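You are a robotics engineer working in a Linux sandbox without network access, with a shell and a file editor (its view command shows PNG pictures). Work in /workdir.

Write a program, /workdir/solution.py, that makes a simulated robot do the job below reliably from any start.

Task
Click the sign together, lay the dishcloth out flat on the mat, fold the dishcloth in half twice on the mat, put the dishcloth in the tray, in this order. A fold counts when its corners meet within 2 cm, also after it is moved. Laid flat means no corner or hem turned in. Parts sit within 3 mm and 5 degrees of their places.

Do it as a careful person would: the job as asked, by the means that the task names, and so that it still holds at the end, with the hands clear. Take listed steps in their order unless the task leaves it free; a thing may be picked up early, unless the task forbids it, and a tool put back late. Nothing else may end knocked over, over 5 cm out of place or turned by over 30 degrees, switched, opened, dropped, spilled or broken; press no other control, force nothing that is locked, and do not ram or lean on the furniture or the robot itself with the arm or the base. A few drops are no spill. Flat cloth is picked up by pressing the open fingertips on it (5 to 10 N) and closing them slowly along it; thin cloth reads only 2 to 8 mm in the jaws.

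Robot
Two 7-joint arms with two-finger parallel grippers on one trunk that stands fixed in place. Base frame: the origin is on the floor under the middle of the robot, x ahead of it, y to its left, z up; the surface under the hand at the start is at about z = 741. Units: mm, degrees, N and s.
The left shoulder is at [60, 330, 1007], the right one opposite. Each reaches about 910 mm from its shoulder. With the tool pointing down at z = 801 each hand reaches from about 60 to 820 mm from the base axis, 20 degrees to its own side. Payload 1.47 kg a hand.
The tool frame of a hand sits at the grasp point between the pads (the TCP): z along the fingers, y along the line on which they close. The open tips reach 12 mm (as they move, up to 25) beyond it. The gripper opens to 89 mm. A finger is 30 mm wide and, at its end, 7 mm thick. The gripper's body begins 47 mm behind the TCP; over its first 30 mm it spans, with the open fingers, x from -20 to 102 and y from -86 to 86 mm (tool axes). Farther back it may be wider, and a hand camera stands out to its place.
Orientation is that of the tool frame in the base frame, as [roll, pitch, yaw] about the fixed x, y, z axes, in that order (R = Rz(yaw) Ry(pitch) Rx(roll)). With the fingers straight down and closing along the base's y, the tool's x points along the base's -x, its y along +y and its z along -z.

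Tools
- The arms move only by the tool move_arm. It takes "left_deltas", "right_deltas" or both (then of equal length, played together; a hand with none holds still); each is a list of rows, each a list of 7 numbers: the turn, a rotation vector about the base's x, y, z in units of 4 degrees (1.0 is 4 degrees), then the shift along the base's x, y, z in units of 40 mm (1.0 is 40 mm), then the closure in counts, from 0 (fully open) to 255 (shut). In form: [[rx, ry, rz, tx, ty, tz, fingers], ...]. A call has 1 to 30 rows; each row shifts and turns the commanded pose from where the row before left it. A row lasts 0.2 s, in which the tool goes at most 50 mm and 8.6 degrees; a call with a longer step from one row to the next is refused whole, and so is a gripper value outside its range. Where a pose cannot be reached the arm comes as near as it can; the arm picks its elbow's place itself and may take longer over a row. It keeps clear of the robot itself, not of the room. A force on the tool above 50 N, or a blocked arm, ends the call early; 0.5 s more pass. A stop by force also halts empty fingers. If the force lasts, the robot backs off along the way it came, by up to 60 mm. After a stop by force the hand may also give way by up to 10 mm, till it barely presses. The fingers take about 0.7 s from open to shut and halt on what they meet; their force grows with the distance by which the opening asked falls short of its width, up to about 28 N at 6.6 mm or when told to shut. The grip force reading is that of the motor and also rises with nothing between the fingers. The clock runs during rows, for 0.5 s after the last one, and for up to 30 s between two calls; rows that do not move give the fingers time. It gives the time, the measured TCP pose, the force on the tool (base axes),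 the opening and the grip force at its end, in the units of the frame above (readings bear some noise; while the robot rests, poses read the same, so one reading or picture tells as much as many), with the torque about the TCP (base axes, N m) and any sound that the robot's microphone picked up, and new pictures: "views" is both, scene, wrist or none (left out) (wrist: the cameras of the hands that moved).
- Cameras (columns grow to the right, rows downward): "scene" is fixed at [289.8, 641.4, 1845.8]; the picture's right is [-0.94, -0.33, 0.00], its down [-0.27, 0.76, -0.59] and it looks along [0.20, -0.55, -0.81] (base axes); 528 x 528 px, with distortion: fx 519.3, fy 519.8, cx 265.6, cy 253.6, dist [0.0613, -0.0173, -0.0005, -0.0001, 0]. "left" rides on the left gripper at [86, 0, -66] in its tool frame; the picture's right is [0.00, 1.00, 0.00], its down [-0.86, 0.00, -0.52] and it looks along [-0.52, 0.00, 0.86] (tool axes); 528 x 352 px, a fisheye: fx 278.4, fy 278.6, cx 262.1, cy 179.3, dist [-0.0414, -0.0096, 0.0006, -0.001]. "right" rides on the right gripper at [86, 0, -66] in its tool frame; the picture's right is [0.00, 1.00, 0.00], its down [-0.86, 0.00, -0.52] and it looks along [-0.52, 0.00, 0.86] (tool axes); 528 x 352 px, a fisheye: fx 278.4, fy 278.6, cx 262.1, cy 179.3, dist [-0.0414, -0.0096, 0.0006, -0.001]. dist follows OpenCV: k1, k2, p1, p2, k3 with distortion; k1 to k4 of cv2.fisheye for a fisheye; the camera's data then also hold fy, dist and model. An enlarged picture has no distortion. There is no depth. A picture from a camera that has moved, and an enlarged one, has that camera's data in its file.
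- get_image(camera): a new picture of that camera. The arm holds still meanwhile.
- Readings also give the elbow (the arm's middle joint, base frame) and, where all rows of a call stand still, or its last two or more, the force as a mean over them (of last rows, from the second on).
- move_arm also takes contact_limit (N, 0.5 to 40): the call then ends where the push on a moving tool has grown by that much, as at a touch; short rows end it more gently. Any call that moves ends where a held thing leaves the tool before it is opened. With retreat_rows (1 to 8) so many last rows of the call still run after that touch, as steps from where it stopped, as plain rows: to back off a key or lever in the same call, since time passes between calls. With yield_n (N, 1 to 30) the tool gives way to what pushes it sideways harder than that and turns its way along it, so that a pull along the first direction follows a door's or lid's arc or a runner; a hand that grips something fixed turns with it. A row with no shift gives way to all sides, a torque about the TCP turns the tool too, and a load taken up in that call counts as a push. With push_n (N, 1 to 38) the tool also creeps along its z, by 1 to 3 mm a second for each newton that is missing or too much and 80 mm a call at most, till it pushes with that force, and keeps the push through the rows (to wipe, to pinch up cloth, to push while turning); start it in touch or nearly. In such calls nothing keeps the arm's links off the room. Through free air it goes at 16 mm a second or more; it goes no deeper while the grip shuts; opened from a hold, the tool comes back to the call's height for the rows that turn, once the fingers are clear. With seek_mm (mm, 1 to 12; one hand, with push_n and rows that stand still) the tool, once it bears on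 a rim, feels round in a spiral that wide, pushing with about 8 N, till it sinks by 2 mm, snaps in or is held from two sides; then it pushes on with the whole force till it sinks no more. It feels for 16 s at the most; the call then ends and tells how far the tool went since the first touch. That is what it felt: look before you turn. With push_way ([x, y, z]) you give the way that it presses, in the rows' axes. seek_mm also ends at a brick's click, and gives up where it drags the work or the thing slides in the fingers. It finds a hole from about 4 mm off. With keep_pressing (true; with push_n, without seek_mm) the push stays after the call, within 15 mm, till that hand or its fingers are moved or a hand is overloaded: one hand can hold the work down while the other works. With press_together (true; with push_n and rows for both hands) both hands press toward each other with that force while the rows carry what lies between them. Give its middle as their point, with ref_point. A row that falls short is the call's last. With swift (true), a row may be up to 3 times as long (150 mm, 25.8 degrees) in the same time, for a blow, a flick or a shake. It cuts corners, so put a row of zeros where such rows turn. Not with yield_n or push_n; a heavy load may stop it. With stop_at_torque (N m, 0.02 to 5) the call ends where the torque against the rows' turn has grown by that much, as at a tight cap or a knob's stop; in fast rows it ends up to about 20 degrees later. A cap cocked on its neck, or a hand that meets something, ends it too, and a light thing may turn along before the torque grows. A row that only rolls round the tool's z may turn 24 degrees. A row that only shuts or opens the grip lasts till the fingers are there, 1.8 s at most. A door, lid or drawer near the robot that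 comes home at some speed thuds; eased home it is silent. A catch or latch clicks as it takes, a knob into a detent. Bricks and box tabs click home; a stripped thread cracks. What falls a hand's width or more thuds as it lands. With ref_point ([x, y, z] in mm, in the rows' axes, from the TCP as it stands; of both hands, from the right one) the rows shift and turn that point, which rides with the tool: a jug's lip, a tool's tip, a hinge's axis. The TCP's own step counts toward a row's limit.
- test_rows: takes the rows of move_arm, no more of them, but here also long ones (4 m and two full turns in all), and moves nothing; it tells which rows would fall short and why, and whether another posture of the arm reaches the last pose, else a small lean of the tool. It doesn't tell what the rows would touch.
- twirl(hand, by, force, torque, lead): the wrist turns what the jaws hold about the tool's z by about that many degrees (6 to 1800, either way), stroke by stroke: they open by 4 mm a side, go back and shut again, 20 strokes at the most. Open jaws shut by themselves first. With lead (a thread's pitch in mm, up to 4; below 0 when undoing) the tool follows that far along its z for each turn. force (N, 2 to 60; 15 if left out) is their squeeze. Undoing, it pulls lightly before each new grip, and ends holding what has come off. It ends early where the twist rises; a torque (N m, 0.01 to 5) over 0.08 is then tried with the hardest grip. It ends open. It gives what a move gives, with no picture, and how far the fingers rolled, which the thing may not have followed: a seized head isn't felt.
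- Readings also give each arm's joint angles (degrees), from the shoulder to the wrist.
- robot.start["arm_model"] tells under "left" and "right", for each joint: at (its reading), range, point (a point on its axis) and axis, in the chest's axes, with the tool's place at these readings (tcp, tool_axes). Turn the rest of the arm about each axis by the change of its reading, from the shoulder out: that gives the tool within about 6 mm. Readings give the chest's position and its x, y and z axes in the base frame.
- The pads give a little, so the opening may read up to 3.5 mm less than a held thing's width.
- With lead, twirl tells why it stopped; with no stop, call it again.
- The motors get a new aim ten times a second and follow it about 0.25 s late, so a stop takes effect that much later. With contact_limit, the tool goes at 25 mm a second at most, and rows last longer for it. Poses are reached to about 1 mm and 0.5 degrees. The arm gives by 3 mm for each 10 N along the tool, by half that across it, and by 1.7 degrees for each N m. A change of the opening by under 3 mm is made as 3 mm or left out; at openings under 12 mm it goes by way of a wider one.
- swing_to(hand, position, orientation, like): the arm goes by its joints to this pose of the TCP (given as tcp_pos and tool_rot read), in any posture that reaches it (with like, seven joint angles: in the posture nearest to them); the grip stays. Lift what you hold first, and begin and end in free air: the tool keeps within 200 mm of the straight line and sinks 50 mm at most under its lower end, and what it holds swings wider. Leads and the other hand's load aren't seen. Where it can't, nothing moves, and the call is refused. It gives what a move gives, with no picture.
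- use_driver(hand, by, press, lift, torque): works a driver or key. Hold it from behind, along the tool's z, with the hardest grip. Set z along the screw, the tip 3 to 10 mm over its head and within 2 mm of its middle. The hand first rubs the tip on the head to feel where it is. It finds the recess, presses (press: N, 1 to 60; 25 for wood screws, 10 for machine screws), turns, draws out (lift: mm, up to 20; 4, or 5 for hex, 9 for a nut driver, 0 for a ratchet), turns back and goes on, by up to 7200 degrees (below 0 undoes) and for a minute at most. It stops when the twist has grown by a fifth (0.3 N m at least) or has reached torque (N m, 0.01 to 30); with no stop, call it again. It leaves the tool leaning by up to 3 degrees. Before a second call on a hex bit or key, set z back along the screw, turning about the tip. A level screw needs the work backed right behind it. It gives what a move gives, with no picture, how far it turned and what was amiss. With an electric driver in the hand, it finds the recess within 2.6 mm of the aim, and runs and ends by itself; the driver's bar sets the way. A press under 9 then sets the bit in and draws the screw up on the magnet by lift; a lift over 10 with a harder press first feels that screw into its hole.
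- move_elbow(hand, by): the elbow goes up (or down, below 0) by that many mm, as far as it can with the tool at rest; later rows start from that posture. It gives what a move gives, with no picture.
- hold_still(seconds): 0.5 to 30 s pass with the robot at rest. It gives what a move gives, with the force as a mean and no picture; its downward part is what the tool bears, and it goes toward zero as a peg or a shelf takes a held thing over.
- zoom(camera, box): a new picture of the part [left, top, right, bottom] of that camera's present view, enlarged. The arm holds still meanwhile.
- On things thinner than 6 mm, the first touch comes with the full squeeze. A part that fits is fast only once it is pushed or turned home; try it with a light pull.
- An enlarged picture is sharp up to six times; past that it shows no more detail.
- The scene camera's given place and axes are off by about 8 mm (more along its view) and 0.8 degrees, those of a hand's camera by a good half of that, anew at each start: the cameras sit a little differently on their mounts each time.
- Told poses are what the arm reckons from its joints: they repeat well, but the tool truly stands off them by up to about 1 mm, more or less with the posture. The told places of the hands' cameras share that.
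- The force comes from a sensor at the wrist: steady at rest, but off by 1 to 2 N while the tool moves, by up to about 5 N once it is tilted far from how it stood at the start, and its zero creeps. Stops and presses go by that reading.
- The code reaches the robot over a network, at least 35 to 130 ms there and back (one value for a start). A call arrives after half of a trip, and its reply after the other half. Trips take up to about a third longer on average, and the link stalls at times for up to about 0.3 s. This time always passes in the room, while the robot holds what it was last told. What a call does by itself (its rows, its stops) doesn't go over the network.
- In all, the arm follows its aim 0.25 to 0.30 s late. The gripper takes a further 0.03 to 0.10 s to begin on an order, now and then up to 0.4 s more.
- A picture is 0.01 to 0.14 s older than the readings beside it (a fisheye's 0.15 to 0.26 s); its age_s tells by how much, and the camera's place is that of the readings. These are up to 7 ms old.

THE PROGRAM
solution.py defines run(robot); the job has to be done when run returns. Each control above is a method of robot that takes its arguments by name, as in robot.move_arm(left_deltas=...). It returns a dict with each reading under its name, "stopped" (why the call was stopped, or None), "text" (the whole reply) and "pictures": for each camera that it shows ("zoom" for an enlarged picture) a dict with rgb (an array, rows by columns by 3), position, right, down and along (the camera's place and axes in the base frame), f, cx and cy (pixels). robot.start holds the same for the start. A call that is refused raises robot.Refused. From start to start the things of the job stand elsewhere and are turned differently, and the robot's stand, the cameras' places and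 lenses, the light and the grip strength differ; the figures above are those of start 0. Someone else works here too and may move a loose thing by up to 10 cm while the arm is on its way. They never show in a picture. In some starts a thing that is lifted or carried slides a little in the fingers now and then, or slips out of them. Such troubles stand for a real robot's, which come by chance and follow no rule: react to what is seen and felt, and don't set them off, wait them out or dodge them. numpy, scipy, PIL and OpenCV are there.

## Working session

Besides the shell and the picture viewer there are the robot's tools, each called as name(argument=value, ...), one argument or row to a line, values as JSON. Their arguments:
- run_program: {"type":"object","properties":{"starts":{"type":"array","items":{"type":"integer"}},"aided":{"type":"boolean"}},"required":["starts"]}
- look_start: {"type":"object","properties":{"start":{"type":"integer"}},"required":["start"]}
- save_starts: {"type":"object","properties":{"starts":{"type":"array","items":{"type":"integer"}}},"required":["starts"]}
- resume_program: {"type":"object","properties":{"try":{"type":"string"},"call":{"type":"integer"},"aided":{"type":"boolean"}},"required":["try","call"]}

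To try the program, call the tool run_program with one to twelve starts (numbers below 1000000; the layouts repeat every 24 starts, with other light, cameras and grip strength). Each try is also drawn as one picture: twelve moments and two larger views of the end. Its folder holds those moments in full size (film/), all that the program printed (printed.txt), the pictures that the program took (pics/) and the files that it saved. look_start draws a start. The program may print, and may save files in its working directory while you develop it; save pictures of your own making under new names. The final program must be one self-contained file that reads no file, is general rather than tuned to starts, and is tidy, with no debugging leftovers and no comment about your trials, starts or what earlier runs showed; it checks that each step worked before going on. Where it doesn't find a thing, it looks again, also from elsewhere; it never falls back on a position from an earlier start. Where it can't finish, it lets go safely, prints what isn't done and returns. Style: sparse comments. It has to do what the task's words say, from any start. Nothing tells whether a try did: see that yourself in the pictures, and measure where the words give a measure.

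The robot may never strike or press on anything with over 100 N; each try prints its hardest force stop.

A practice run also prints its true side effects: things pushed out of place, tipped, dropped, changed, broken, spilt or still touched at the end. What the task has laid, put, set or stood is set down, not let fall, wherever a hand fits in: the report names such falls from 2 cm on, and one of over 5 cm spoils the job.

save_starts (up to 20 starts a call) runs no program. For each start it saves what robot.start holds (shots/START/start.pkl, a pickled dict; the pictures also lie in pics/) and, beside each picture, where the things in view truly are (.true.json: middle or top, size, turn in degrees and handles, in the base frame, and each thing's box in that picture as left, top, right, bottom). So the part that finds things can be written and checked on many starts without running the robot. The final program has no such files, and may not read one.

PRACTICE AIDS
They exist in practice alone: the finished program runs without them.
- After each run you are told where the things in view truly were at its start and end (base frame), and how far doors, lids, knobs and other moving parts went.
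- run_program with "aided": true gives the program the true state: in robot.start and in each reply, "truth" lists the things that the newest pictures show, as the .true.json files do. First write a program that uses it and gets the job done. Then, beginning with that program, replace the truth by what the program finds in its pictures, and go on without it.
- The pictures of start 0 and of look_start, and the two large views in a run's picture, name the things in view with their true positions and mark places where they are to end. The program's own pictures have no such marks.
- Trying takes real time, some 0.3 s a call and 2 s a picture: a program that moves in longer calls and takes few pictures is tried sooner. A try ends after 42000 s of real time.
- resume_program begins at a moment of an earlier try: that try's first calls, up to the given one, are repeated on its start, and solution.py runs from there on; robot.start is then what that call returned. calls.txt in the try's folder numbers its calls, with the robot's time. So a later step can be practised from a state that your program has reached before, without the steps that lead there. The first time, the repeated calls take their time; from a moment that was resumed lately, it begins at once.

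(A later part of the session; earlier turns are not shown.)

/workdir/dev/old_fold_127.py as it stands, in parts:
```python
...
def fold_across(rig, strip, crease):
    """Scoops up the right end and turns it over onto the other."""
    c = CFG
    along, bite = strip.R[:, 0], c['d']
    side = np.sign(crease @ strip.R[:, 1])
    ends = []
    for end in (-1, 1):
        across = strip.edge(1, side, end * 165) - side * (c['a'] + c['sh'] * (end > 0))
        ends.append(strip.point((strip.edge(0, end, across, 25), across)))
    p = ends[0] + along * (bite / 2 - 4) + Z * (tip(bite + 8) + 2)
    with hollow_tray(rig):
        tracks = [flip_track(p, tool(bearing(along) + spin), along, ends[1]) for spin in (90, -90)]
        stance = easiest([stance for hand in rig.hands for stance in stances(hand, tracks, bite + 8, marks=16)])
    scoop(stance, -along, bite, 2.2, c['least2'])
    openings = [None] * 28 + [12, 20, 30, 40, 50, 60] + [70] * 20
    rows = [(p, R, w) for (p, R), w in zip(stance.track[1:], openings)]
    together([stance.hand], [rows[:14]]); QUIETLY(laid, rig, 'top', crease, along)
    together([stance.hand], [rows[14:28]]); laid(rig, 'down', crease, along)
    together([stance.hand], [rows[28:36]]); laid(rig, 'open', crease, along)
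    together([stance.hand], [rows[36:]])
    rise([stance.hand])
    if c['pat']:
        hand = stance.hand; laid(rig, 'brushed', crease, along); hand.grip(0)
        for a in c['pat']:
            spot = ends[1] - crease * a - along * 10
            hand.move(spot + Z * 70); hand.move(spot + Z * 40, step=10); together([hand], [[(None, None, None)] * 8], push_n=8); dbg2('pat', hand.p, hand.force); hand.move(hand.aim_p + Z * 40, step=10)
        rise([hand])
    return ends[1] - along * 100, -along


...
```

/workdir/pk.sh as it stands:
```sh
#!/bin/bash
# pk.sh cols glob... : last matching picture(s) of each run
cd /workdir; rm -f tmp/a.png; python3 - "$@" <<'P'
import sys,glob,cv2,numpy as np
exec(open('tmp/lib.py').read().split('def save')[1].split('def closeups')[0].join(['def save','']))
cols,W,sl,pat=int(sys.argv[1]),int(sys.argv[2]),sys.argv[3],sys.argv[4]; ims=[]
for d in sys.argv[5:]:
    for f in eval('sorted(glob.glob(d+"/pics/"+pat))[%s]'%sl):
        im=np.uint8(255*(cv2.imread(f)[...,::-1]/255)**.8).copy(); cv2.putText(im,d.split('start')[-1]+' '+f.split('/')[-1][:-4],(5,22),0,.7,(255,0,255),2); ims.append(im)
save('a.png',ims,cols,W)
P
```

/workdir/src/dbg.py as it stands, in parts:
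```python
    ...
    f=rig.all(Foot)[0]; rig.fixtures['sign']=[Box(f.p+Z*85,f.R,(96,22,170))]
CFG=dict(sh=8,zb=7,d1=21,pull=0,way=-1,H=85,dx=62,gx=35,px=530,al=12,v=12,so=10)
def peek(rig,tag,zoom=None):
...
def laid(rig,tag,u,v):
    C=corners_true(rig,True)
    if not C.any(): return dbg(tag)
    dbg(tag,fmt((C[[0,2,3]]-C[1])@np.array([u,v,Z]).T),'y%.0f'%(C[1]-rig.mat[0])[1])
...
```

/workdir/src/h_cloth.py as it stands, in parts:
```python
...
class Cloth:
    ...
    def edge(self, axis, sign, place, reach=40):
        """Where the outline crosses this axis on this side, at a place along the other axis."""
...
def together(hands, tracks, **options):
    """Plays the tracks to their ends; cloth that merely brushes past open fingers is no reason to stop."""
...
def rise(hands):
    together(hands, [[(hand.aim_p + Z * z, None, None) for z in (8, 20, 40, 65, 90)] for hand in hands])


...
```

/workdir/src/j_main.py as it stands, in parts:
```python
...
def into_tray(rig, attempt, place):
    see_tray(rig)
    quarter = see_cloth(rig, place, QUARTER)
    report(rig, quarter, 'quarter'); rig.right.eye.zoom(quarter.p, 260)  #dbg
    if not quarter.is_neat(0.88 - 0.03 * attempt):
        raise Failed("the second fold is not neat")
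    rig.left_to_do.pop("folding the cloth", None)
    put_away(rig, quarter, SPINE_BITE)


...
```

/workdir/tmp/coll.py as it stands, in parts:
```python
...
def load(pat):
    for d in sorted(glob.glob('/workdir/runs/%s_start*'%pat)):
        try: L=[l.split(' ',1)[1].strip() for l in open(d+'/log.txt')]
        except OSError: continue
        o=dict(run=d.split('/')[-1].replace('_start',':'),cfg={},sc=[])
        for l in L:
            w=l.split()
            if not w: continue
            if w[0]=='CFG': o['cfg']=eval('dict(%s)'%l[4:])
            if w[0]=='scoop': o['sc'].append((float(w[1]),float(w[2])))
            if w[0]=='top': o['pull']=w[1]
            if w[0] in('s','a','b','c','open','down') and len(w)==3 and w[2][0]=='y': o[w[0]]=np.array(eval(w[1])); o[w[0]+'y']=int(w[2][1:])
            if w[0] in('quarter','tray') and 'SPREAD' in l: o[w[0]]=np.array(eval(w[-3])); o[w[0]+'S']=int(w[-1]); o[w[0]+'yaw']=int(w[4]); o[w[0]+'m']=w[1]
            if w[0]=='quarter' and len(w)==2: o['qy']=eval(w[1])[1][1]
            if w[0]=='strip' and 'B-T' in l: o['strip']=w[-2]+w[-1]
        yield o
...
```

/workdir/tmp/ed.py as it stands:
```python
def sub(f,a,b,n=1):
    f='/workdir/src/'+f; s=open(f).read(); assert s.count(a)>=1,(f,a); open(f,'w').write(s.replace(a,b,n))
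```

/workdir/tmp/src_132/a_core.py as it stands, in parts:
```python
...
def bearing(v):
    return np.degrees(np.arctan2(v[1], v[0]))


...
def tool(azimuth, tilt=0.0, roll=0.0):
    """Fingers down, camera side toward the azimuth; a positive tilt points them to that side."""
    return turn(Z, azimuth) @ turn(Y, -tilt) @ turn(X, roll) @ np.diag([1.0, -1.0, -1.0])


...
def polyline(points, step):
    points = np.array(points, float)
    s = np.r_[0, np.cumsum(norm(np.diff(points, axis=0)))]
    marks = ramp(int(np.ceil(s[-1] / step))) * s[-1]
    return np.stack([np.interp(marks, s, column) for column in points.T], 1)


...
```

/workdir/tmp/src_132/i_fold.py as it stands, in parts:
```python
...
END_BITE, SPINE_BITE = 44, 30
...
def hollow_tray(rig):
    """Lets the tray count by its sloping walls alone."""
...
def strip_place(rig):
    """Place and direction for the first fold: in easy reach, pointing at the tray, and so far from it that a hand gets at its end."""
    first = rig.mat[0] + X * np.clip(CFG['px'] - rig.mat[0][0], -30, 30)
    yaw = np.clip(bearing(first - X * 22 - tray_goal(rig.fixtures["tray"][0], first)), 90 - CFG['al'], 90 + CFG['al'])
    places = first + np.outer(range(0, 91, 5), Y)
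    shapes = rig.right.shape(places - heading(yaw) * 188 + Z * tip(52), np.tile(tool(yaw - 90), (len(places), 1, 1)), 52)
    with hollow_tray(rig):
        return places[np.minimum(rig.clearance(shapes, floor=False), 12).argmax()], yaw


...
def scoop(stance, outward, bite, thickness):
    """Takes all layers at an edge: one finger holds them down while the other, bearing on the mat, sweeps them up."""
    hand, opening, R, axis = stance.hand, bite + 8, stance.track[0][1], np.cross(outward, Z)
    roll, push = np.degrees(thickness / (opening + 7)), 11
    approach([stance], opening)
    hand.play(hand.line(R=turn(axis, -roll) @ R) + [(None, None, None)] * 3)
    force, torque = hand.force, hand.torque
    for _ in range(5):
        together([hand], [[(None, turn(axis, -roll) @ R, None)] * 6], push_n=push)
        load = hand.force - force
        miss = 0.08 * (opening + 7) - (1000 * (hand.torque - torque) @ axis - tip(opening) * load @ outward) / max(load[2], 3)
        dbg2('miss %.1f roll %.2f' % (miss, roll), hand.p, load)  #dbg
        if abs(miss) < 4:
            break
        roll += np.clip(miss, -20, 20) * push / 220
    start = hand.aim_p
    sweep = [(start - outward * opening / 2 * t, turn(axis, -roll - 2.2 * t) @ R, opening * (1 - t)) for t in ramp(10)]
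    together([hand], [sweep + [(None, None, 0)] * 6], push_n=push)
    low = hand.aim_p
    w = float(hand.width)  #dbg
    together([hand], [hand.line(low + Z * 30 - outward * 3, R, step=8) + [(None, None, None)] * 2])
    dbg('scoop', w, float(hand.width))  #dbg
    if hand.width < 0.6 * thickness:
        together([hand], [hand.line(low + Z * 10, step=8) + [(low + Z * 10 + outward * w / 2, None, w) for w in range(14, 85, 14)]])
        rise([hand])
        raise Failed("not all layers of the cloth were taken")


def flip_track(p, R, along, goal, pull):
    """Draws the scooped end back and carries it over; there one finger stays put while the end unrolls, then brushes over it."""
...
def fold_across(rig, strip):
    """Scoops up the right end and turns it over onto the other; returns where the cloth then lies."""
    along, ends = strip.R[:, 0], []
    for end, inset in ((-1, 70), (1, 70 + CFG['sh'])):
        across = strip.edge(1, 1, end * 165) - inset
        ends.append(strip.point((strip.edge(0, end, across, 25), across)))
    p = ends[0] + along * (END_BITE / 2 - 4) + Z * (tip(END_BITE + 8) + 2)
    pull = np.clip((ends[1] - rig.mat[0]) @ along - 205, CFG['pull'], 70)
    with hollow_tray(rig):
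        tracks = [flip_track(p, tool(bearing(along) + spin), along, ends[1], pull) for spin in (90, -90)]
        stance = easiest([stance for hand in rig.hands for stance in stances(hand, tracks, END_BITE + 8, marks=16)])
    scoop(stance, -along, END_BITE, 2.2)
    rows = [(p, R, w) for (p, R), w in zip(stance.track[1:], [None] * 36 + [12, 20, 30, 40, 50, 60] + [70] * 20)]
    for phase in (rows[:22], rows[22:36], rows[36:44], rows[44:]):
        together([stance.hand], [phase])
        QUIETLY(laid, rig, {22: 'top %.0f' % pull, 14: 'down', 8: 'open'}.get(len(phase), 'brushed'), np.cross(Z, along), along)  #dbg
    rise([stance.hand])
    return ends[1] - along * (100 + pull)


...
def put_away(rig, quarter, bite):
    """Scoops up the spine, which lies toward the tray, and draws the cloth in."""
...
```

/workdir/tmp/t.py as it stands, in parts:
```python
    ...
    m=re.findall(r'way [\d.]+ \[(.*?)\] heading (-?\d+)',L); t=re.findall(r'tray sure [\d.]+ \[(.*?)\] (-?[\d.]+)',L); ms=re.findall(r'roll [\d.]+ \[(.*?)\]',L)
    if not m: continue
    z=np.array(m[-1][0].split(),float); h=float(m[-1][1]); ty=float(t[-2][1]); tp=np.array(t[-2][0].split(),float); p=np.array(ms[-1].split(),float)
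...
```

```bash
cd /workdir; sed -i 's/if not m: continue/if not m or len(t)<2: continue/' tmp/t.py; python3 tmp/t.py
```

```text
132:84 85 12 10 twist  -2 cross   8 rim 282 lean 11 sc 14/14 scoop [-1 -1] total [-10 -12   1] dy 6
132:86 85 12 10 twist  -3 cross   5 rim 316 lean 11 sc 8/4 scoop [ 0 -3] total [-14 -11 -11] dy 2
132:88 85 12 10 twist  -1 cross  20 rim 300 lean 11 sc 6/4 scoop [-2 -3] total [-13 -12 -13] dy 3
132:89 85 12 10 twist   2 cross  12 rim 339 lean 11 sc 7/4 scoop [-1 -3] total [-11  -9 -12] dy 33
132:90 85 12 10 twist  -4 cross   2 rim 333 lean 11 sc 5/4 scoop [ 0 -1] total [-2 -7 -8] dy 28
132:91 85 12 10 twist  -2 cross  12 rim 271 lean 11 sc 12/11 scoop [-8 -2] total [-22 -13 -14] dy 28
132:94 85 12 10 twist  -2 cross  16 rim 299 lean 11 sc 7/6 scoop [-6 -6] total [-23 -16 -16] dy 2
132:95 85 12 10 twist  -1 cross  14 rim 322 lean 11 sc 6/6 scoop [-4 -5] total [-19 -11 -19] dy 4
134:121 85 12 10 twist  -4 cross   1 rim 291 lean 11 sc 4/4 scoop [ 0 -5] total [ -4  -7 -11] dy 28
134:122 85 12 10 twist  -5 cross  14 rim 238 lean 11 sc 12/11 scoop [-2  3] total [-18   7 -20] dy 3
134:123 85 12 10 twist  -4 cross  20 rim 271 lean 11 sc 13/10 scoop [-6 -8] total [-21 -20 -11] dy 1
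134:124 85 12 10 twist   1 cross   4 rim 316 lean 11 sc 13/8 scoop [-2 -2] total [-13 -11 -20] dy 3
134:125 85 12 10 twist  -6 cross  -0 rim 306 lean 11 sc 7/4 scoop [-1 -2] total [-16  -6 -23] dy 0
134:126 85 12 10 twist  -5 cross  -0 rim 338 lean 11 sc 6/5 scoop [ -9 -13] total [-17 -18 -21] dy 22
134:128 85 12 10 twist  -3 cross   2 rim 294 lean 11 sc 6/4 scoop [ 0 -1] total [ -8  -6 -11] dy 2
134:129 85 12 10 twist  -1 cross  12 rim 290 lean 11 sc 7/5 scoop [-4 -9] total [-17 -11 -19] dy 5
134:130 85 12 10 twist  -2 cross   9 rim 297 lean 11 sc 7/6 scoop [-5 -4] total [-13  -9 -16] dy 2
134:131 85 12 10 twist  -4 cross  14 rim 311 lean 11 sc 6/4 scoop [-1 -3] total [ -6  -8 -15] dy 26
[[-0.06 -0.45  0.34 -0.    0.74  0.31  1.    0.34  0.46]
 [-0.22 -0.15 -0.34  0.    0.58  0.74  0.34  1.   -0.15]
 [ 0.12  0.04 -0.07  0.    0.36  0.25  0.46 -0.15  1.  ]]
[ -2.56   9.   300.87  11.48  -2.89  -3.78 -13.72 -10.   -14.39] [ 2.03  6.51 25.01  0.    2.79  3.49  5.9   5.61  5.58]
```

```bash
cd /workdir; cat > tmp/e1.py <<'P'
from ed import sub
sub('i_fold.py','''    for end, inset in ((-1, 70), (1, 70 + CFG['sh'])):
        across = strip.edge(1, 1, end * 165) - inset
''','''    for end in (-1, 1):
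        across = strip.edge(1, 1, end * 165) - 70
''')
sub('i_fold.py','''    with hollow_tray(rig):
        tracks = [flip_track(p, tool(bearing(along) + spin), along, ends[1], pull) for spin in (90, -90)]''','''    goal = ends[1] + strip.R[:, 1] * (0.17 * pull - CFG['sh'])
    with hollow_tray(rig):
        tracks = [flip_track(p, tool(bearing(along) + spin), along, goal, pull) for spin in (90, -90)]''')
sub('i_fold.py','''    rise([stance.hand])
    return ends[1]''','''    if CFG['b2']:  #dbg
        h=stance.hand; last=h.aim_p.copy(); side=-strip.R[:,1]*CFG['b2']; low=last-Z*(16-CFG['z2'])  #dbg
        together([h],[[(q,None,None) for q in polyline([last,last+Z*20,last+Z*20+side-along*85,low+side-along*75,low+side+along*5,last+side+along*15],12)]])  #dbg
        laid(rig,'again',np.cross(Z,along),along)  #dbg
    rise([stance.hand])
    return ends[1]''')
sub('j_main.py','put_away(rig, quarter, SPINE_BITE)',"put_away(rig, quarter, CFG['bite'])")
sub('dbg.py','CFG=dict(sh=8,','CFG=dict(b2=0,z2=7,bite=30,sh=2,')
sub('dbg.py','gx=35','gx=65')
P
cd tmp && python3 e1.py; cd ..; python tmp/design.py "[72,74,75,76,77,78,79,80,82,86,90,91]" "bite=(18,22,26),b2=(0,42)"; cat dev/cfgs.txt; ./mk.sh e69; python3 -c "import solution"; sed -i "s/'c','open','down')/'c','open','down','brushed','again')/; s/'| Q',/'B',g('brushed'),'| Q',/" tmp/coll.py
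```

```text
72 bite=22,b2=0
74 bite=18,b2=42
75 bite=26,b2=0
76 bite=18,b2=0
77 bite=22,b2=42
78 bite=22,b2=42
79 bite=18,b2=0
80 bite=18,b2=42
82 bite=22,b2=0
86 bite=26,b2=42
90 bite=26,b2=42
91 bite=26,b2=0
```

run_program(
  starts=[72,74,75,76,77,78,79,80,82,86,90,91],
  aided=true,
)

```text
start 72: the program ran to its end; ended at 229 s after 124 calls; force stops 0; side effects: none; picture: runs/135_start72/film.png
truly, at the start (base frame, mm): card frame middle [678.0, -317.0, 769.0], turned -164.0 degrees; offer card middle [693.0, 149.0, 778.0], turned -87.0 degrees; header clip middle [689.0, 272.0, 755.0], turned 82.0 degrees; sign post middle [685.0, -209.0, 749.0], turned 176.0 degrees; sign post middle [670.0, -111.0, 749.0], turned 98.0 degrees; dishcloth middle [458.0, 253.0, 739.0], its own corners [[316.0, 462.0, 741.0], [273.0, 199.0, 674.0], [592.0, 52.0, 742.0], [691.0, 315.0, 741.0]], 100% lying open; mat top [490.0, -100.0, 741.0], turned -90.0 degrees; show tray top [545.0, -543.0, 744.0], turned -80.0 degrees
truly, at the end (base frame, mm): card frame middle [678.0, -317.0, 769.0], turned -164.0 degrees; offer card middle [693.0, 149.0, 778.0], turned -87.0 degrees; header clip middle [689.0, 272.0, 755.0], turned 82.0 degrees; sign post middle [685.0, -209.0, 749.0], turned 176.0 degrees; sign post middle [670.0, -111.0, 749.0], turned 98.0 degrees; dishcloth middle [568.0, -517.0, 751.0], its own corners [[615.0, -422.0, 767.0], [615.0, -423.0, 764.0], [612.0, -414.0, 778.0], [611.0, -416.0, 771.0]], 26% lying open; mat top [490.0, -100.0, 741.0], turned -90.0 degrees; show tray top [545.0, -544.0, 744.0], turned -80.0 degrees; tray middle [545.0, -544.0, 772.0], turned -80.0 degrees

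start 74: the program ran to its end; ended at 285 s after 158 calls; force stops 0; side effects: none; picture: runs/135_start74/film.png
truly, at the start (base frame, mm): card frame middle [746.0, -218.0, 768.0], turned 42.0 degrees; offer card middle [724.0, 163.0, 778.0], turned -62.0 degrees; header clip middle [749.0, 254.0, 755.0], turned -138.0 degrees; sign post middle [667.0, -189.0, 749.0], turned -68.0 degrees; dishcloth middle [449.0, 237.0, 739.0], its own corners [[273.0, 397.0, 711.0], [276.0, 119.0, 690.0], [634.0, 90.0, 742.0], [655.0, 361.0, 741.0]], 95% lying open; mat top [490.0, -100.0, 741.0], turned -90.0 degrees; show tray top [610.0, -449.0, 744.0], turned -94.0 degrees; card block middle [723.0, 162.0, 750.0], turned -62.0 degrees; sign foot middle [715.0, 0.0, 752.0], turned -90.0 degrees
truly, at the end (base frame, mm): card frame middle [746.0, -218.0, 768.0], turned 42.0 degrees; offer card middle [724.0, 163.0, 778.0], turned -62.0 degrees; header clip middle [749.0, 254.0, 755.0], turned -138.0 degrees; sign post middle [614.0, 200.0, 749.0], turned 124.0 degrees; sign post middle [667.0, -189.0, 749.0], turned -68.0 degrees; dishcloth middle [556.0, -414.0, 752.0], its own corners [[645.0, -343.0, 753.0], [601.0, -328.0, 789.0], [607.0, -327.0, 784.0], [609.0, -330.0, 775.0]], 27% lying open; mat top [490.0, -100.0, 741.0], turned -90.0 degrees; show tray top [610.0, -449.0, 744.0], turned -94.0 degrees; tray middle [610.0, -449.0, 771.0], turned -94.0 degrees
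Trying again: not all layers of the cloth were taken.

start 75: the program ran to its end; ended at 260 s after 138 calls; force stops 0; side effects: none; picture: runs/135_start75/film.png
truly, at the start (base frame, mm): card frame middle [620.0, -316.0, 769.0], turned -156.0 degrees; offer card middle [679.0, 106.0, 778.0], turned -88.0 degrees; header clip middle [637.0, 122.0, 755.0], turned -90.0 degrees; sign post middle [657.0, -143.0, 749.0], turned 165.0 degrees; sign post middle [663.0, -226.0, 749.0], turned -94.0 degrees; dishcloth middle [408.0, 213.0, 740.0], its own corners [[218.0, 345.0, 702.0], [217.0, 64.0, 725.0], [614.0, 87.0, 741.0], [593.0, 368.0, 741.0]], 100% lying open; mat top [440.0, -150.0, 741.0], turned -90.0 degrees; show tray top [544.0, -545.0, 744.0], turned -101.0 degrees; card block middle [677.0, 106.0, 750.0], turned -88.0 degrees; sign foot middle [665.0, -50.0, 752.0], turned -90.0 degrees; leaflet middle [838.0, -18.0, 873.0], turned -98.0 degrees
truly, at the end (base frame, mm): card frame middle [620.0, -316.0, 769.0], turned -156.0 degrees; offer card middle [679.0, 106.0, 778.0], turned -88.0 degrees; header clip middle [637.0, 122.0, 755.0], turned -90.0 degrees; sign post middle [657.0, -143.0, 749.0], turned 165.0 degrees; sign post middle [663.0, -226.0, 749.0], turned -94.0 degrees; dishcloth middle [476.0, -517.0, 751.0], its own corners [[519.0, -419.0, 776.0], [522.0, -421.0, 772.0], [533.0, -425.0, 769.0], [537.0, -430.0, 761.0]], 27% lying open; mat top [440.0, -150.0, 741.0], turned -90.0 degrees; show tray top [544.0, -545.0, 744.0], turned -101.0 degrees; tray middle [544.0, -545.0, 771.0], turned -101.0 degrees

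start 76: the program ran to its end; ended at 228 s after 123 calls; force stops 0; side effects: none; picture: runs/135_start76/film.png
truly, at the start (base frame, mm): card frame middle [619.0, -209.0, 769.0], turned 18.0 degrees; offer card middle [644.0, 78.0, 778.0], turned -92.0 degrees; header clip middle [706.0, 148.0, 755.0], turned 96.0 degrees; sign post middle [659.0, -328.0, 749.0], turned 115.0 degrees; sign post middle [742.0, -320.0, 749.0], turned -153.0 degrees; dishcloth middle [402.0, 270.0, 739.0], its own corners [[249.0, 472.0, 741.0], [223.0, 204.0, 671.0], [547.0, 77.0, 742.0], [631.0, 345.0, 741.0]], 100% lying open; mat top [440.0, -150.0, 741.0], turned -90.0 degrees; show tray top [490.0, -585.0, 744.0], turned -92.0 degrees
truly, at the end (base frame, mm): card frame middle [619.0, -209.0, 769.0], turned 18.0 degrees; offer card middle [644.0, 78.0, 778.0], turned -92.0 degrees; header clip middle [706.0, 148.0, 755.0], turned 96.0 degrees; sign post middle [659.0, -328.0, 749.0], turned 115.0 degrees; sign post middle [742.0, -320.0, 749.0], turned -153.0 degrees; dishcloth middle [424.0, -560.0, 751.0], its own corners [[492.0, -475.0, 767.0], [486.0, -476.0, 764.0], [485.0, -469.0, 772.0], [489.0, -470.0, 769.0]], 26% lying open; mat top [440.0, -150.0, 741.0], turned -90.0 degrees; show tray top [490.0, -586.0, 744.0], turned -92.0 degrees; tray middle [490.0, -586.0, 772.0], turned -92.0 degrees

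start 77: the program ran to its end; ended at 230 s after 128 calls; force stops 0; side effects: none; picture: runs/135_start77/film.png
truly, at the start (base frame, mm): card frame middle [683.0, -55.0, 768.0], turned -178.0 degrees; offer card middle [697.0, 162.0, 778.0], turned -103.0 degrees; header clip middle [634.0, 251.0, 755.0], turned 95.0 degrees; sign post middle [738.0, -223.0, 749.0], turned 125.0 degrees; sign post middle [677.0, -166.0, 749.0], turned -86.0 degrees; dishcloth middle [400.0, 307.0, 739.0], its own corners [[221.0, 406.0, 675.0], [227.0, 132.0, 738.0], [622.0, 213.0, 741.0], [561.0, 488.0, 741.0]], 100% lying open; mat top [440.0, -50.0, 741.0], turned -90.0 degrees; show tray top [524.0, -487.0, 744.0], turned -81.0 degrees; sign foot middle [665.0, 50.0, 752.0], turned -90.0 degrees; card block middle [696.0, 162.0, 750.0], turned -103.0 degrees; tray middle [524.0, -487.0, 771.0], turned -81.0 degrees
truly, at the end (base frame, mm): card frame middle [683.0, -55.0, 768.0], turned -178.0 degrees; offer card middle [697.0, 162.0, 778.0], turned -103.0 degrees; header clip middle [634.0, 251.0, 755.0], turned 95.0 degrees; sign post middle [738.0, -223.0, 749.0], turned 125.0 degrees; sign post middle [677.0, -166.0, 749.0], turned -86.0 degrees; dishcloth middle [515.0, -467.0, 751.0], its own corners [[552.0, -367.0, 770.0], [541.0, -368.0, 774.0], [547.0, -363.0, 778.0], [550.0, -365.0, 772.0]], 26% lying open; mat top [440.0, -50.0, 741.0], turned -90.0 degrees; show tray top [524.0, -487.0, 744.0], turned -81.0 degrees; tray middle [524.0, -487.0, 771.0], turned -81.0 degrees

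start 78: the program ran to its end; ended at 262 s after 135 calls; force stops 0; side effects: none; picture: runs/135_start78/film.png
truly, at the start (base frame, mm): card frame middle [730.0, -184.0, 768.0], turned 11.0 degrees; offer card middle [705.0, 273.0, 778.0], turned -88.0 degrees; header clip middle [632.0, 271.0, 755.0], turned 58.0 degrees; sign post middle [732.0, 163.0, 749.0], turned -108.0 degrees; sign post middle [698.0, 32.0, 749.0], turned -12.0 degrees; dishcloth middle [421.0, 375.0, 740.0], its own corners [[241.0, 553.0, 741.0], [213.0, 275.0, 709.0], [593.0, 205.0, 742.0], [638.0, 483.0, 741.0]], 100% lying open; mat top [440.0, 50.0, 741.0], turned -90.0 degrees; show tray top [475.0, -394.0, 744.0], turned -90.0 degrees; tray middle [475.0, -394.0, 771.0], turned -90.0 degrees; sign foot middle [665.0, 150.0, 752.0], turned -90.0 degrees; card block middle [703.0, 273.0, 750.0], turned -88.0 degrees
truly, at the end (base frame, mm): card frame middle [730.0, -184.0, 768.0], turned 11.0 degrees; offer card middle [705.0, 273.0, 778.0], turned -88.0 degrees; header clip middle [632.0, 271.0, 755.0], turned 58.0 degrees; sign post middle [732.0, 163.0, 749.0], turned -108.0 degrees; sign post middle [698.0, 32.0, 749.0], turned -12.0 degrees; dishcloth middle [441.0, -375.0, 751.0], its own corners [[495.0, -285.0, 763.0], [487.0, -281.0, 771.0], [501.0, -279.0, 768.0], [503.0, -282.0, 762.0]], 26% lying open; mat top [440.0, 50.0, 741.0], turned -90.0 degrees; show tray top [475.0, -394.0, 744.0], turned -90.0 degrees; tray middle [475.0, -394.0, 771.0], turned -90.0 degrees

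start 79: the program ran to its end; ended at 240 s after 126 calls; force stops 0; side effects: none; picture: runs/135_start79/film.png
truly, at the start (base frame, mm): card frame middle [712.0, -244.0, 768.0], turned 175.0 degrees; offer card middle [581.0, 219.0, 778.0], turned -60.0 degrees; header clip middle [592.0, 334.0, 755.0], turned -137.0 degrees; sign post middle [651.0, -147.0, 749.0], turned -98.0 degrees; sign post middle [597.0, -94.0, 749.0], turned 95.0 degrees; dishcloth middle [361.0, 337.0, 739.0], its own corners [[212.0, 542.0, 741.0], [173.0, 276.0, 679.0], [502.0, 141.0, 742.0], [592.0, 407.0, 741.0]], 100% lying open; mat top [390.0, -50.0, 741.0], turned -90.0 degrees; show tray top [499.0, -434.0, 744.0], turned -95.0 degrees; card block middle [579.0, 218.0, 750.0], turned -60.0 degrees; sign foot middle [615.0, 50.0, 752.0], turned -90.0 degrees; leaflet middle [812.0, 90.0, 873.0], turned -90.0 degrees
truly, at the end (base frame, mm): card frame middle [712.0, -244.0, 768.0], turned 175.0 degrees; offer card middle [581.0, 219.0, 778.0], turned -60.0 degrees; header clip middle [585.0, 335.0, 755.0], turned -144.0 degrees; sign post middle [651.0, -147.0, 749.0], turned -98.0 degrees; sign post middle [597.0, -94.0, 749.0], turned 95.0 degrees; dishcloth middle [429.0, -404.0, 751.0], its own corners [[487.0, -324.0, 772.0], [465.0, -311.0, 785.0], [472.0, -311.0, 780.0], [476.0, -313.0, 776.0]], 26% lying open; mat top [390.0, -50.0, 741.0], turned -90.0 degrees; show tray top [499.0, -434.0, 744.0], turned -95.0 degrees; tray middle [499.0, -434.0, 771.0], turned -95.0 degrees

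start 80: the program ran to its end; ended at 287 s after 150 calls; force stops 0; side effects: none; picture: runs/135_start80/film.png
truly, at the start (base frame, mm): card frame middle [684.0, -127.0, 768.0], turned -114.0 degrees; offer card middle [679.0, 257.0, 778.0], turned -88.0 degrees; header clip middle [702.0, 403.0, 755.0], turned 6.0 degrees; sign post middle [610.0, 261.0, 749.0], turned -27.0 degrees; sign post middle [803.0, -183.0, 749.0], turned 130.0 degrees; dishcloth middle [409.0, 314.0, 740.0], its own corners [[273.0, 526.0, 741.0], [222.0, 265.0, 677.0], [545.0, 121.0, 742.0], [633.0, 347.0, 741.0]], 97% lying open; mat top [440.0, 0.0, 741.0], turned -90.0 degrees; show tray top [522.0, -421.0, 744.0], turned -87.0 degrees; card block middle [677.0, 256.0, 750.0], turned -88.0 degrees; sign foot middle [665.0, 100.0, 752.0], turned -90.0 degrees; tray middle [522.0, -421.0, 771.0], turned -87.0 degrees
truly, at the end (base frame, mm): card frame middle [684.0, -127.0, 768.0], turned -114.0 degrees; offer card middle [679.0, 257.0, 778.0], turned -88.0 degrees; header clip middle [702.0, 403.0, 755.0], turned 6.0 degrees; sign post middle [610.0, 261.0, 749.0], turned -27.0 degrees; sign post middle [803.0, -183.0, 749.0], turned 130.0 degrees; dishcloth middle [462.0, -401.0, 751.0], its own corners [[523.0, -310.0, 765.0], [515.0, -312.0, 765.0], [512.0, -303.0, 777.0], [515.0, -305.0, 771.0]], 26% lying open; mat top [440.0, 0.0, 741.0], turned -90.0 degrees; show tray top [522.0, -421.0, 744.0], turned -87.0 degrees; tray middle [522.0, -421.0, 772.0], turned -87.0 degrees

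start 82: the program ran to its end; ended at 234 s after 128 calls; force stops 0; side effects: none; picture: runs/135_start82/film.png
truly, at the start (base frame, mm): card frame middle [700.0, -240.0, 768.0], turned -79.0 degrees; offer card middle [743.0, 162.0, 778.0], turned -100.0 degrees; header clip middle [721.0, 269.0, 755.0], turned -3.0 degrees; sign post middle [676.0, -98.0, 750.0], turned -20.0 degrees; sign post middle [767.0, -70.0, 749.0], turned 109.0 degrees; dishcloth middle [461.0, 312.0, 740.0], its own corners [[267.0, 431.0, 698.0], [274.0, 153.0, 736.0], [673.0, 198.0, 741.0], [637.0, 477.0, 741.0]], 100% lying open; mat top [490.0, -50.0, 741.0], turned -90.0 degrees; show tray top [592.0, -472.0, 744.0], turned -91.0 degrees; sign foot middle [715.0, 50.0, 752.0], turned -90.0 degrees
truly, at the end (base frame, mm): card frame middle [700.0, -240.0, 768.0], turned -79.0 degrees; offer card middle [743.0, 162.0, 778.0], turned -100.0 degrees; header clip middle [721.0, 269.0, 755.0], turned -3.0 degrees; sign post middle [676.0, -98.0, 750.0], turned -20.0 degrees; sign post middle [767.0, -70.0, 749.0], turned 109.0 degrees; dishcloth middle [517.0, -447.0, 752.0], its own corners [[563.0, -358.0, 777.0], [556.0, -355.0, 777.0], [565.0, -354.0, 776.0], [569.0, -354.0, 773.0]], 26% lying open; mat top [490.0, -50.0, 741.0], turned -90.0 degrees; show tray top [592.0, -472.0, 744.0], turned -91.0 degrees; tray middle [592.0, -472.0, 771.0], turned -91.0 degrees

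start 86: the program ran to its end; ended at 235 s after 129 calls; force stops 0; side effects: none; picture: runs/135_start86/film.png
truly, at the start (base frame, mm): card frame middle [751.0, -263.0, 768.0], turned -141.0 degrees; offer card middle [763.0, 161.0, 778.0], turned -71.0 degrees; header clip middle [779.0, 326.0, 755.0], turned -79.0 degrees; sign post middle [690.0, 205.0, 749.0], turned -34.0 degrees; sign post middle [721.0, -60.0, 749.0], turned 54.0 degrees; dishcloth middle [510.0, 308.0, 739.0], its own corners [[378.0, 523.0, 741.0], [322.0, 264.0, 675.0], [637.0, 106.0, 742.0], [741.0, 358.0, 741.0]], 100% lying open; mat top [540.0, -50.0, 741.0], turned -90.0 degrees; show tray top [629.0, -493.0, 744.0], turned -84.0 degrees
truly, at the end (base frame, mm): card frame middle [751.0, -263.0, 768.0], turned -141.0 degrees; offer card middle [763.0, 161.0, 778.0], turned -71.0 degrees; header clip middle [779.0, 326.0, 755.0], turned -79.0 degrees; sign post middle [690.0, 205.0, 749.0], turned -34.0 degrees; sign post middle [721.0, -60.0, 749.0], turned 54.0 degrees; dishcloth middle [564.0, -480.0, 751.0], its own corners [[621.0, -385.0, 763.0], [619.0, -389.0, 757.0], [621.0, -380.0, 767.0], [621.0, -381.0, 762.0]], 26% lying open; mat top [540.0, -50.0, 741.0], turned -90.0 degrees; show tray top [629.0, -493.0, 744.0], turned -84.0 degrees; tray middle [629.0, -493.0, 771.0], turned -84.0 degrees

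start 90: the program ran to its end; ended at 247 s after 137 calls; force stops 0; side effects: none; picture: runs/135_start90/film.png
truly, at the start (base frame, mm): card frame middle [701.0, 25.0, 768.0], turned 112.0 degrees; offer card middle [765.0, 292.0, 778.0], turned -102.0 degrees; header clip middle [727.0, 407.0, 755.0], turned -135.0 degrees; sign post middle [688.0, 313.0, 749.0], turned -3.0 degrees; sign post middle [674.0, -82.0, 750.0], turned 31.0 degrees; dishcloth middle [455.0, 448.0, 739.0], its own corners [[269.0, 574.0, 696.0], [268.0, 294.0, 726.0], [664.0, 328.0, 741.0], [637.0, 608.0, 741.0]], 100% lying open; mat top [490.0, 50.0, 741.0], turned -90.0 degrees; show tray top [561.0, -386.0, 744.0], turned -88.0 degrees; sign foot middle [715.0, 150.0, 752.0], turned -90.0 degrees; card block middle [763.0, 292.0, 750.0], turned -102.0 degrees
truly, at the end (base frame, mm): card frame middle [701.0, 25.0, 768.0], turned 112.0 degrees; offer card middle [765.0, 292.0, 778.0], turned -102.0 degrees; header clip middle [727.0, 407.0, 755.0], turned -135.0 degrees; sign post middle [688.0, 313.0, 749.0], turned -3.0 degrees; sign post middle [674.0, -82.0, 750.0], turned 31.0 degrees; dishcloth middle [506.0, -374.0, 750.0], its own corners [[562.0, -277.0, 762.0], [558.0, -277.0, 762.0], [562.0, -276.0, 761.0], [562.0, -275.0, 759.0]], 26% lying open; mat top [490.0, 50.0, 741.0], turned -90.0 degrees; show tray top [561.0, -386.0, 744.0], turned -88.0 degrees; tray middle [561.0, -386.0, 771.0], turned -88.0 degrees

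start 91: the program ran to its end; ended at 244 s after 132 calls; force stops 0; side effects: none; picture: runs/135_start91/film.png
truly, at the start (base frame, mm): card frame middle [669.0, -75.0, 768.0], turned -85.0 degrees; offer card middle [709.0, 313.0, 778.0], turned -87.0 degrees; header clip middle [718.0, 443.0, 755.0], turned -23.0 degrees; sign post middle [704.0, 47.0, 749.0], turned 46.0 degrees; sign post middle [780.0, -97.0, 749.0], turned -25.0 degrees; dishcloth middle [473.0, 459.0, 740.0], its own corners [[259.0, 562.0, 708.0], [298.0, 286.0, 741.0], [694.0, 361.0, 741.0], [638.0, 637.0, 741.0]], 100% lying open; mat top [490.0, 50.0, 741.0], turned -90.0 degrees; show tray top [551.0, -321.0, 744.0], turned -99.0 degrees; tray middle [551.0, -321.0, 771.0], turned -99.0 degrees
truly, at the end (base frame, mm): card frame middle [669.0, -75.0, 768.0], turned -85.0 degrees; offer card middle [709.0, 313.0, 778.0], turned -87.0 degrees; header clip middle [718.0, 443.0, 755.0], turned -23.0 degrees; sign post middle [704.0, 47.0, 749.0], turned 46.0 degrees; sign post middle [780.0, -97.0, 749.0], turned -25.0 degrees; dishcloth middle [486.0, -295.0, 751.0], its own corners [[542.0, -204.0, 770.0], [539.0, -204.0, 769.0], [547.0, -205.0, 767.0], [551.0, -208.0, 762.0]], 26% lying open; mat top [490.0, 50.0, 741.0], turned -90.0 degrees; show tray top [551.0, -321.0, 744.0], turned -99.0 degrees; tray middle [551.0, -321.0, 771.0], turned -99.0 degrees
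```

```bash
cd /workdir; python tmp/coll.py 135;  ./pk.sh 6 1800 "-2:" "*_zoom.png" runs/135_start74 runs/135_start79 runs/135_start75 runs/135_start90 runs/135_start86 runs/135_start78
```

```text
135:72 bite22,b20 [8,-7][4,-10] p0 sc 8/7 7/4 B [8,-5,10] | Q [[8,-6,-1],[3,-5,2],[9,-5,10]] 14 dy 3 | [6,-9,10] - | T [[1,-2,-7],[-1,-9,-14],[-1,-8,-11]] 17 m0.91
135:74 bite18,b242 [0,-5][5,-6] p62 sc 6/6 3/2 2/2 B [16,5,11] | Q [[0,-5,-2],[11,9,0],[8,6,8]] 18 dy 19 | [-7,-12,8] - | T [[-2,-3,-9],[6,-1,5],[-38,-16,-31]] 59 m0.85
135:75 bite26,b20 [-1,-4][5,-7] p25 sc 7/6 6/4 B [13,9,8] | Q [[0,-5,-1],[7,7,1],[13,9,9]] 22 dy 11 | [13,10,7] - | T [[-3,-5,-8],[11,5,3],[13,7,7]] 26 m0.89
135:76 bite18,b20 [-2,-1][5,-7] p0 sc 7/6 7/5 B [7,14,7] | Q [[-2,-1,-1],[0,-1,2],[10,10,11]] 20 dy 2 | [0,-1,10] - | T [[-4,-1,-3],[-1,-7,-8],[-7,-6,-5]] 11 m0.95
135:77 bite22,b242 [-2,-5][6,-8] p0 sc 7/6 6/3 B [7,-6,9] | Q [[-2,-7,-1],[5,-4,3],[6,-5,8]] 12 dy 25 | [7,-5,7] - | T [[-2,-3,-6],[7,-3,-4],[-4,-5,-8]] 12 m0.92
135:78 bite22,b242 [-1,-5][4,-7] p0 sc 11/10 7/3 B [27,-35,43] | Q [[0,-5,-1],[5,6,1],[8,-1,16]] 19 dy 108 | [9,-7,15] - | T [[-2,-3,-6],[14,-1,3],[6,-6,-5]] 18 m0.91
135:79 bite18,b20 [-3,-3][4,-7] p26 sc 8/7 6/2 B [11,1,15] | Q [[-2,-2,-1],[7,8,1],[11,2,15]] 21 dy 0 | [6,-7,15] - | T [[-4,-3,-4],[7,1,5],[-13,-15,-8]] 29 m0.87
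135:80 bite18,b242 [2,-7][6,-6] p0 sc 8/6 7/4 B [11,-9,12] | Q [[2,-7,-1],[6,-4,2],[10,2,9]] 15 dy 3 | [6,-4,9] - | T [[-3,-2,-6],[-2,-9,-12],[-10,-8,-12]] 18 m0.92
135:82 bite22,b20 [-2,-5][4,-7] p0 sc 6/6 7/6 B [7,6,10] | Q [[-1,-5,-1],[4,4,2],[6,6,11]] 18 dy 1 | [3,-1,11] - | T [[-4,-1,-3],[9,1,1],[3,-4,1]] 14 m0.88
135:86 bite26,b242 [1,-6][5,-6] p0 sc 8/6 6/5 B [10,2,7] | Q [[1,-6,-2],[6,-3,1],[8,5,6]] 16 dy 8 | [4,-1,5] - | T [[0,-1,-5],[3,-9,-10],[1,-5,-4]] 14 m0.90
135:90 bite26,b242 [-1,-4][5,-7] p0 sc 8/6 4/4 B [8,3,12] | Q [[-1,-4,-1],[3,3,1],[8,4,10]] 16 dy 113 | [7,3,11] - | T [[0,1,-2],[4,-1,1],[0,-1,1]] 5 m0.88
135:91 bite26,b20 [-2,-3][6,-9] p47 sc 6/6 7/5 B [15,7,10] | Q [[-1,-4,-1],[9,6,1],[16,8,12]] 25 dy 21 | [15,9,11] - | T [[-4,-3,-5],[8,1,2],[5,1,3]] 14 m0.89
```

View /workdir/tmp/a.png

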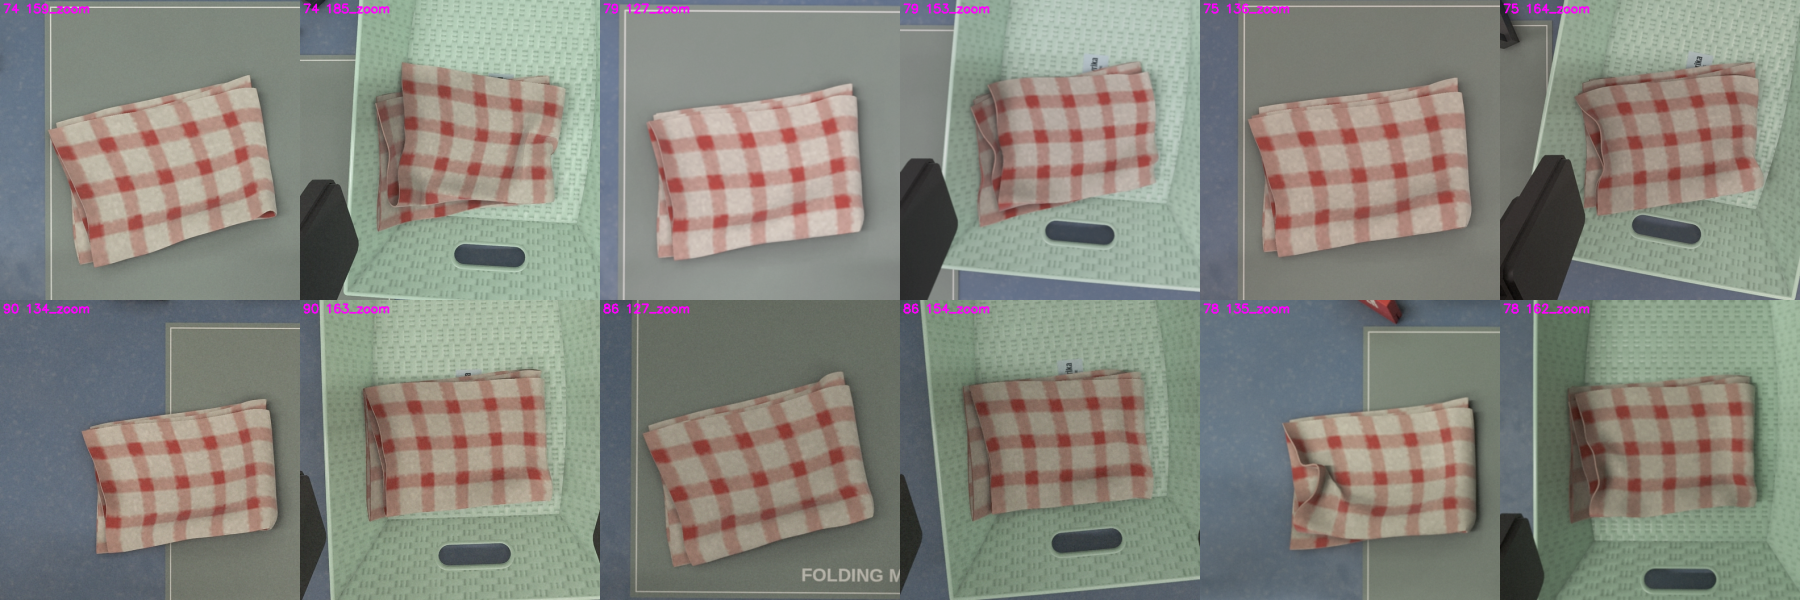

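```bash
cd /workdir; cat > tmp/e1.py <<'P'
from ed import sub
sub('i_fold.py',"(0.17 * pull - CFG['sh'])","(0.05 * pull - CFG['sh'])")
sub('i_fold.py',"hand.width < 0.6 * thickness","hand.width < 0.78 * thickness")
sub('j_main.py',"CFG['bite'])","CFG['bite'] + 3 * attempt)")
sub('dbg.py','b2=0,z2=7,bite=30,sh=2,','b2=42,z2=10,bite=25,sh=6,')
P
cd tmp && python3 e1.py; cd ..; python tmp/design.py "[72,74,75,76,78,79,83,87,89,90,91,94]" "bite=(24,26.5),z2=(9.5,12),zb=(7,8.5)"; ./mk.sh e69; python3 -c "import solution"
```

```text
(no output)
```

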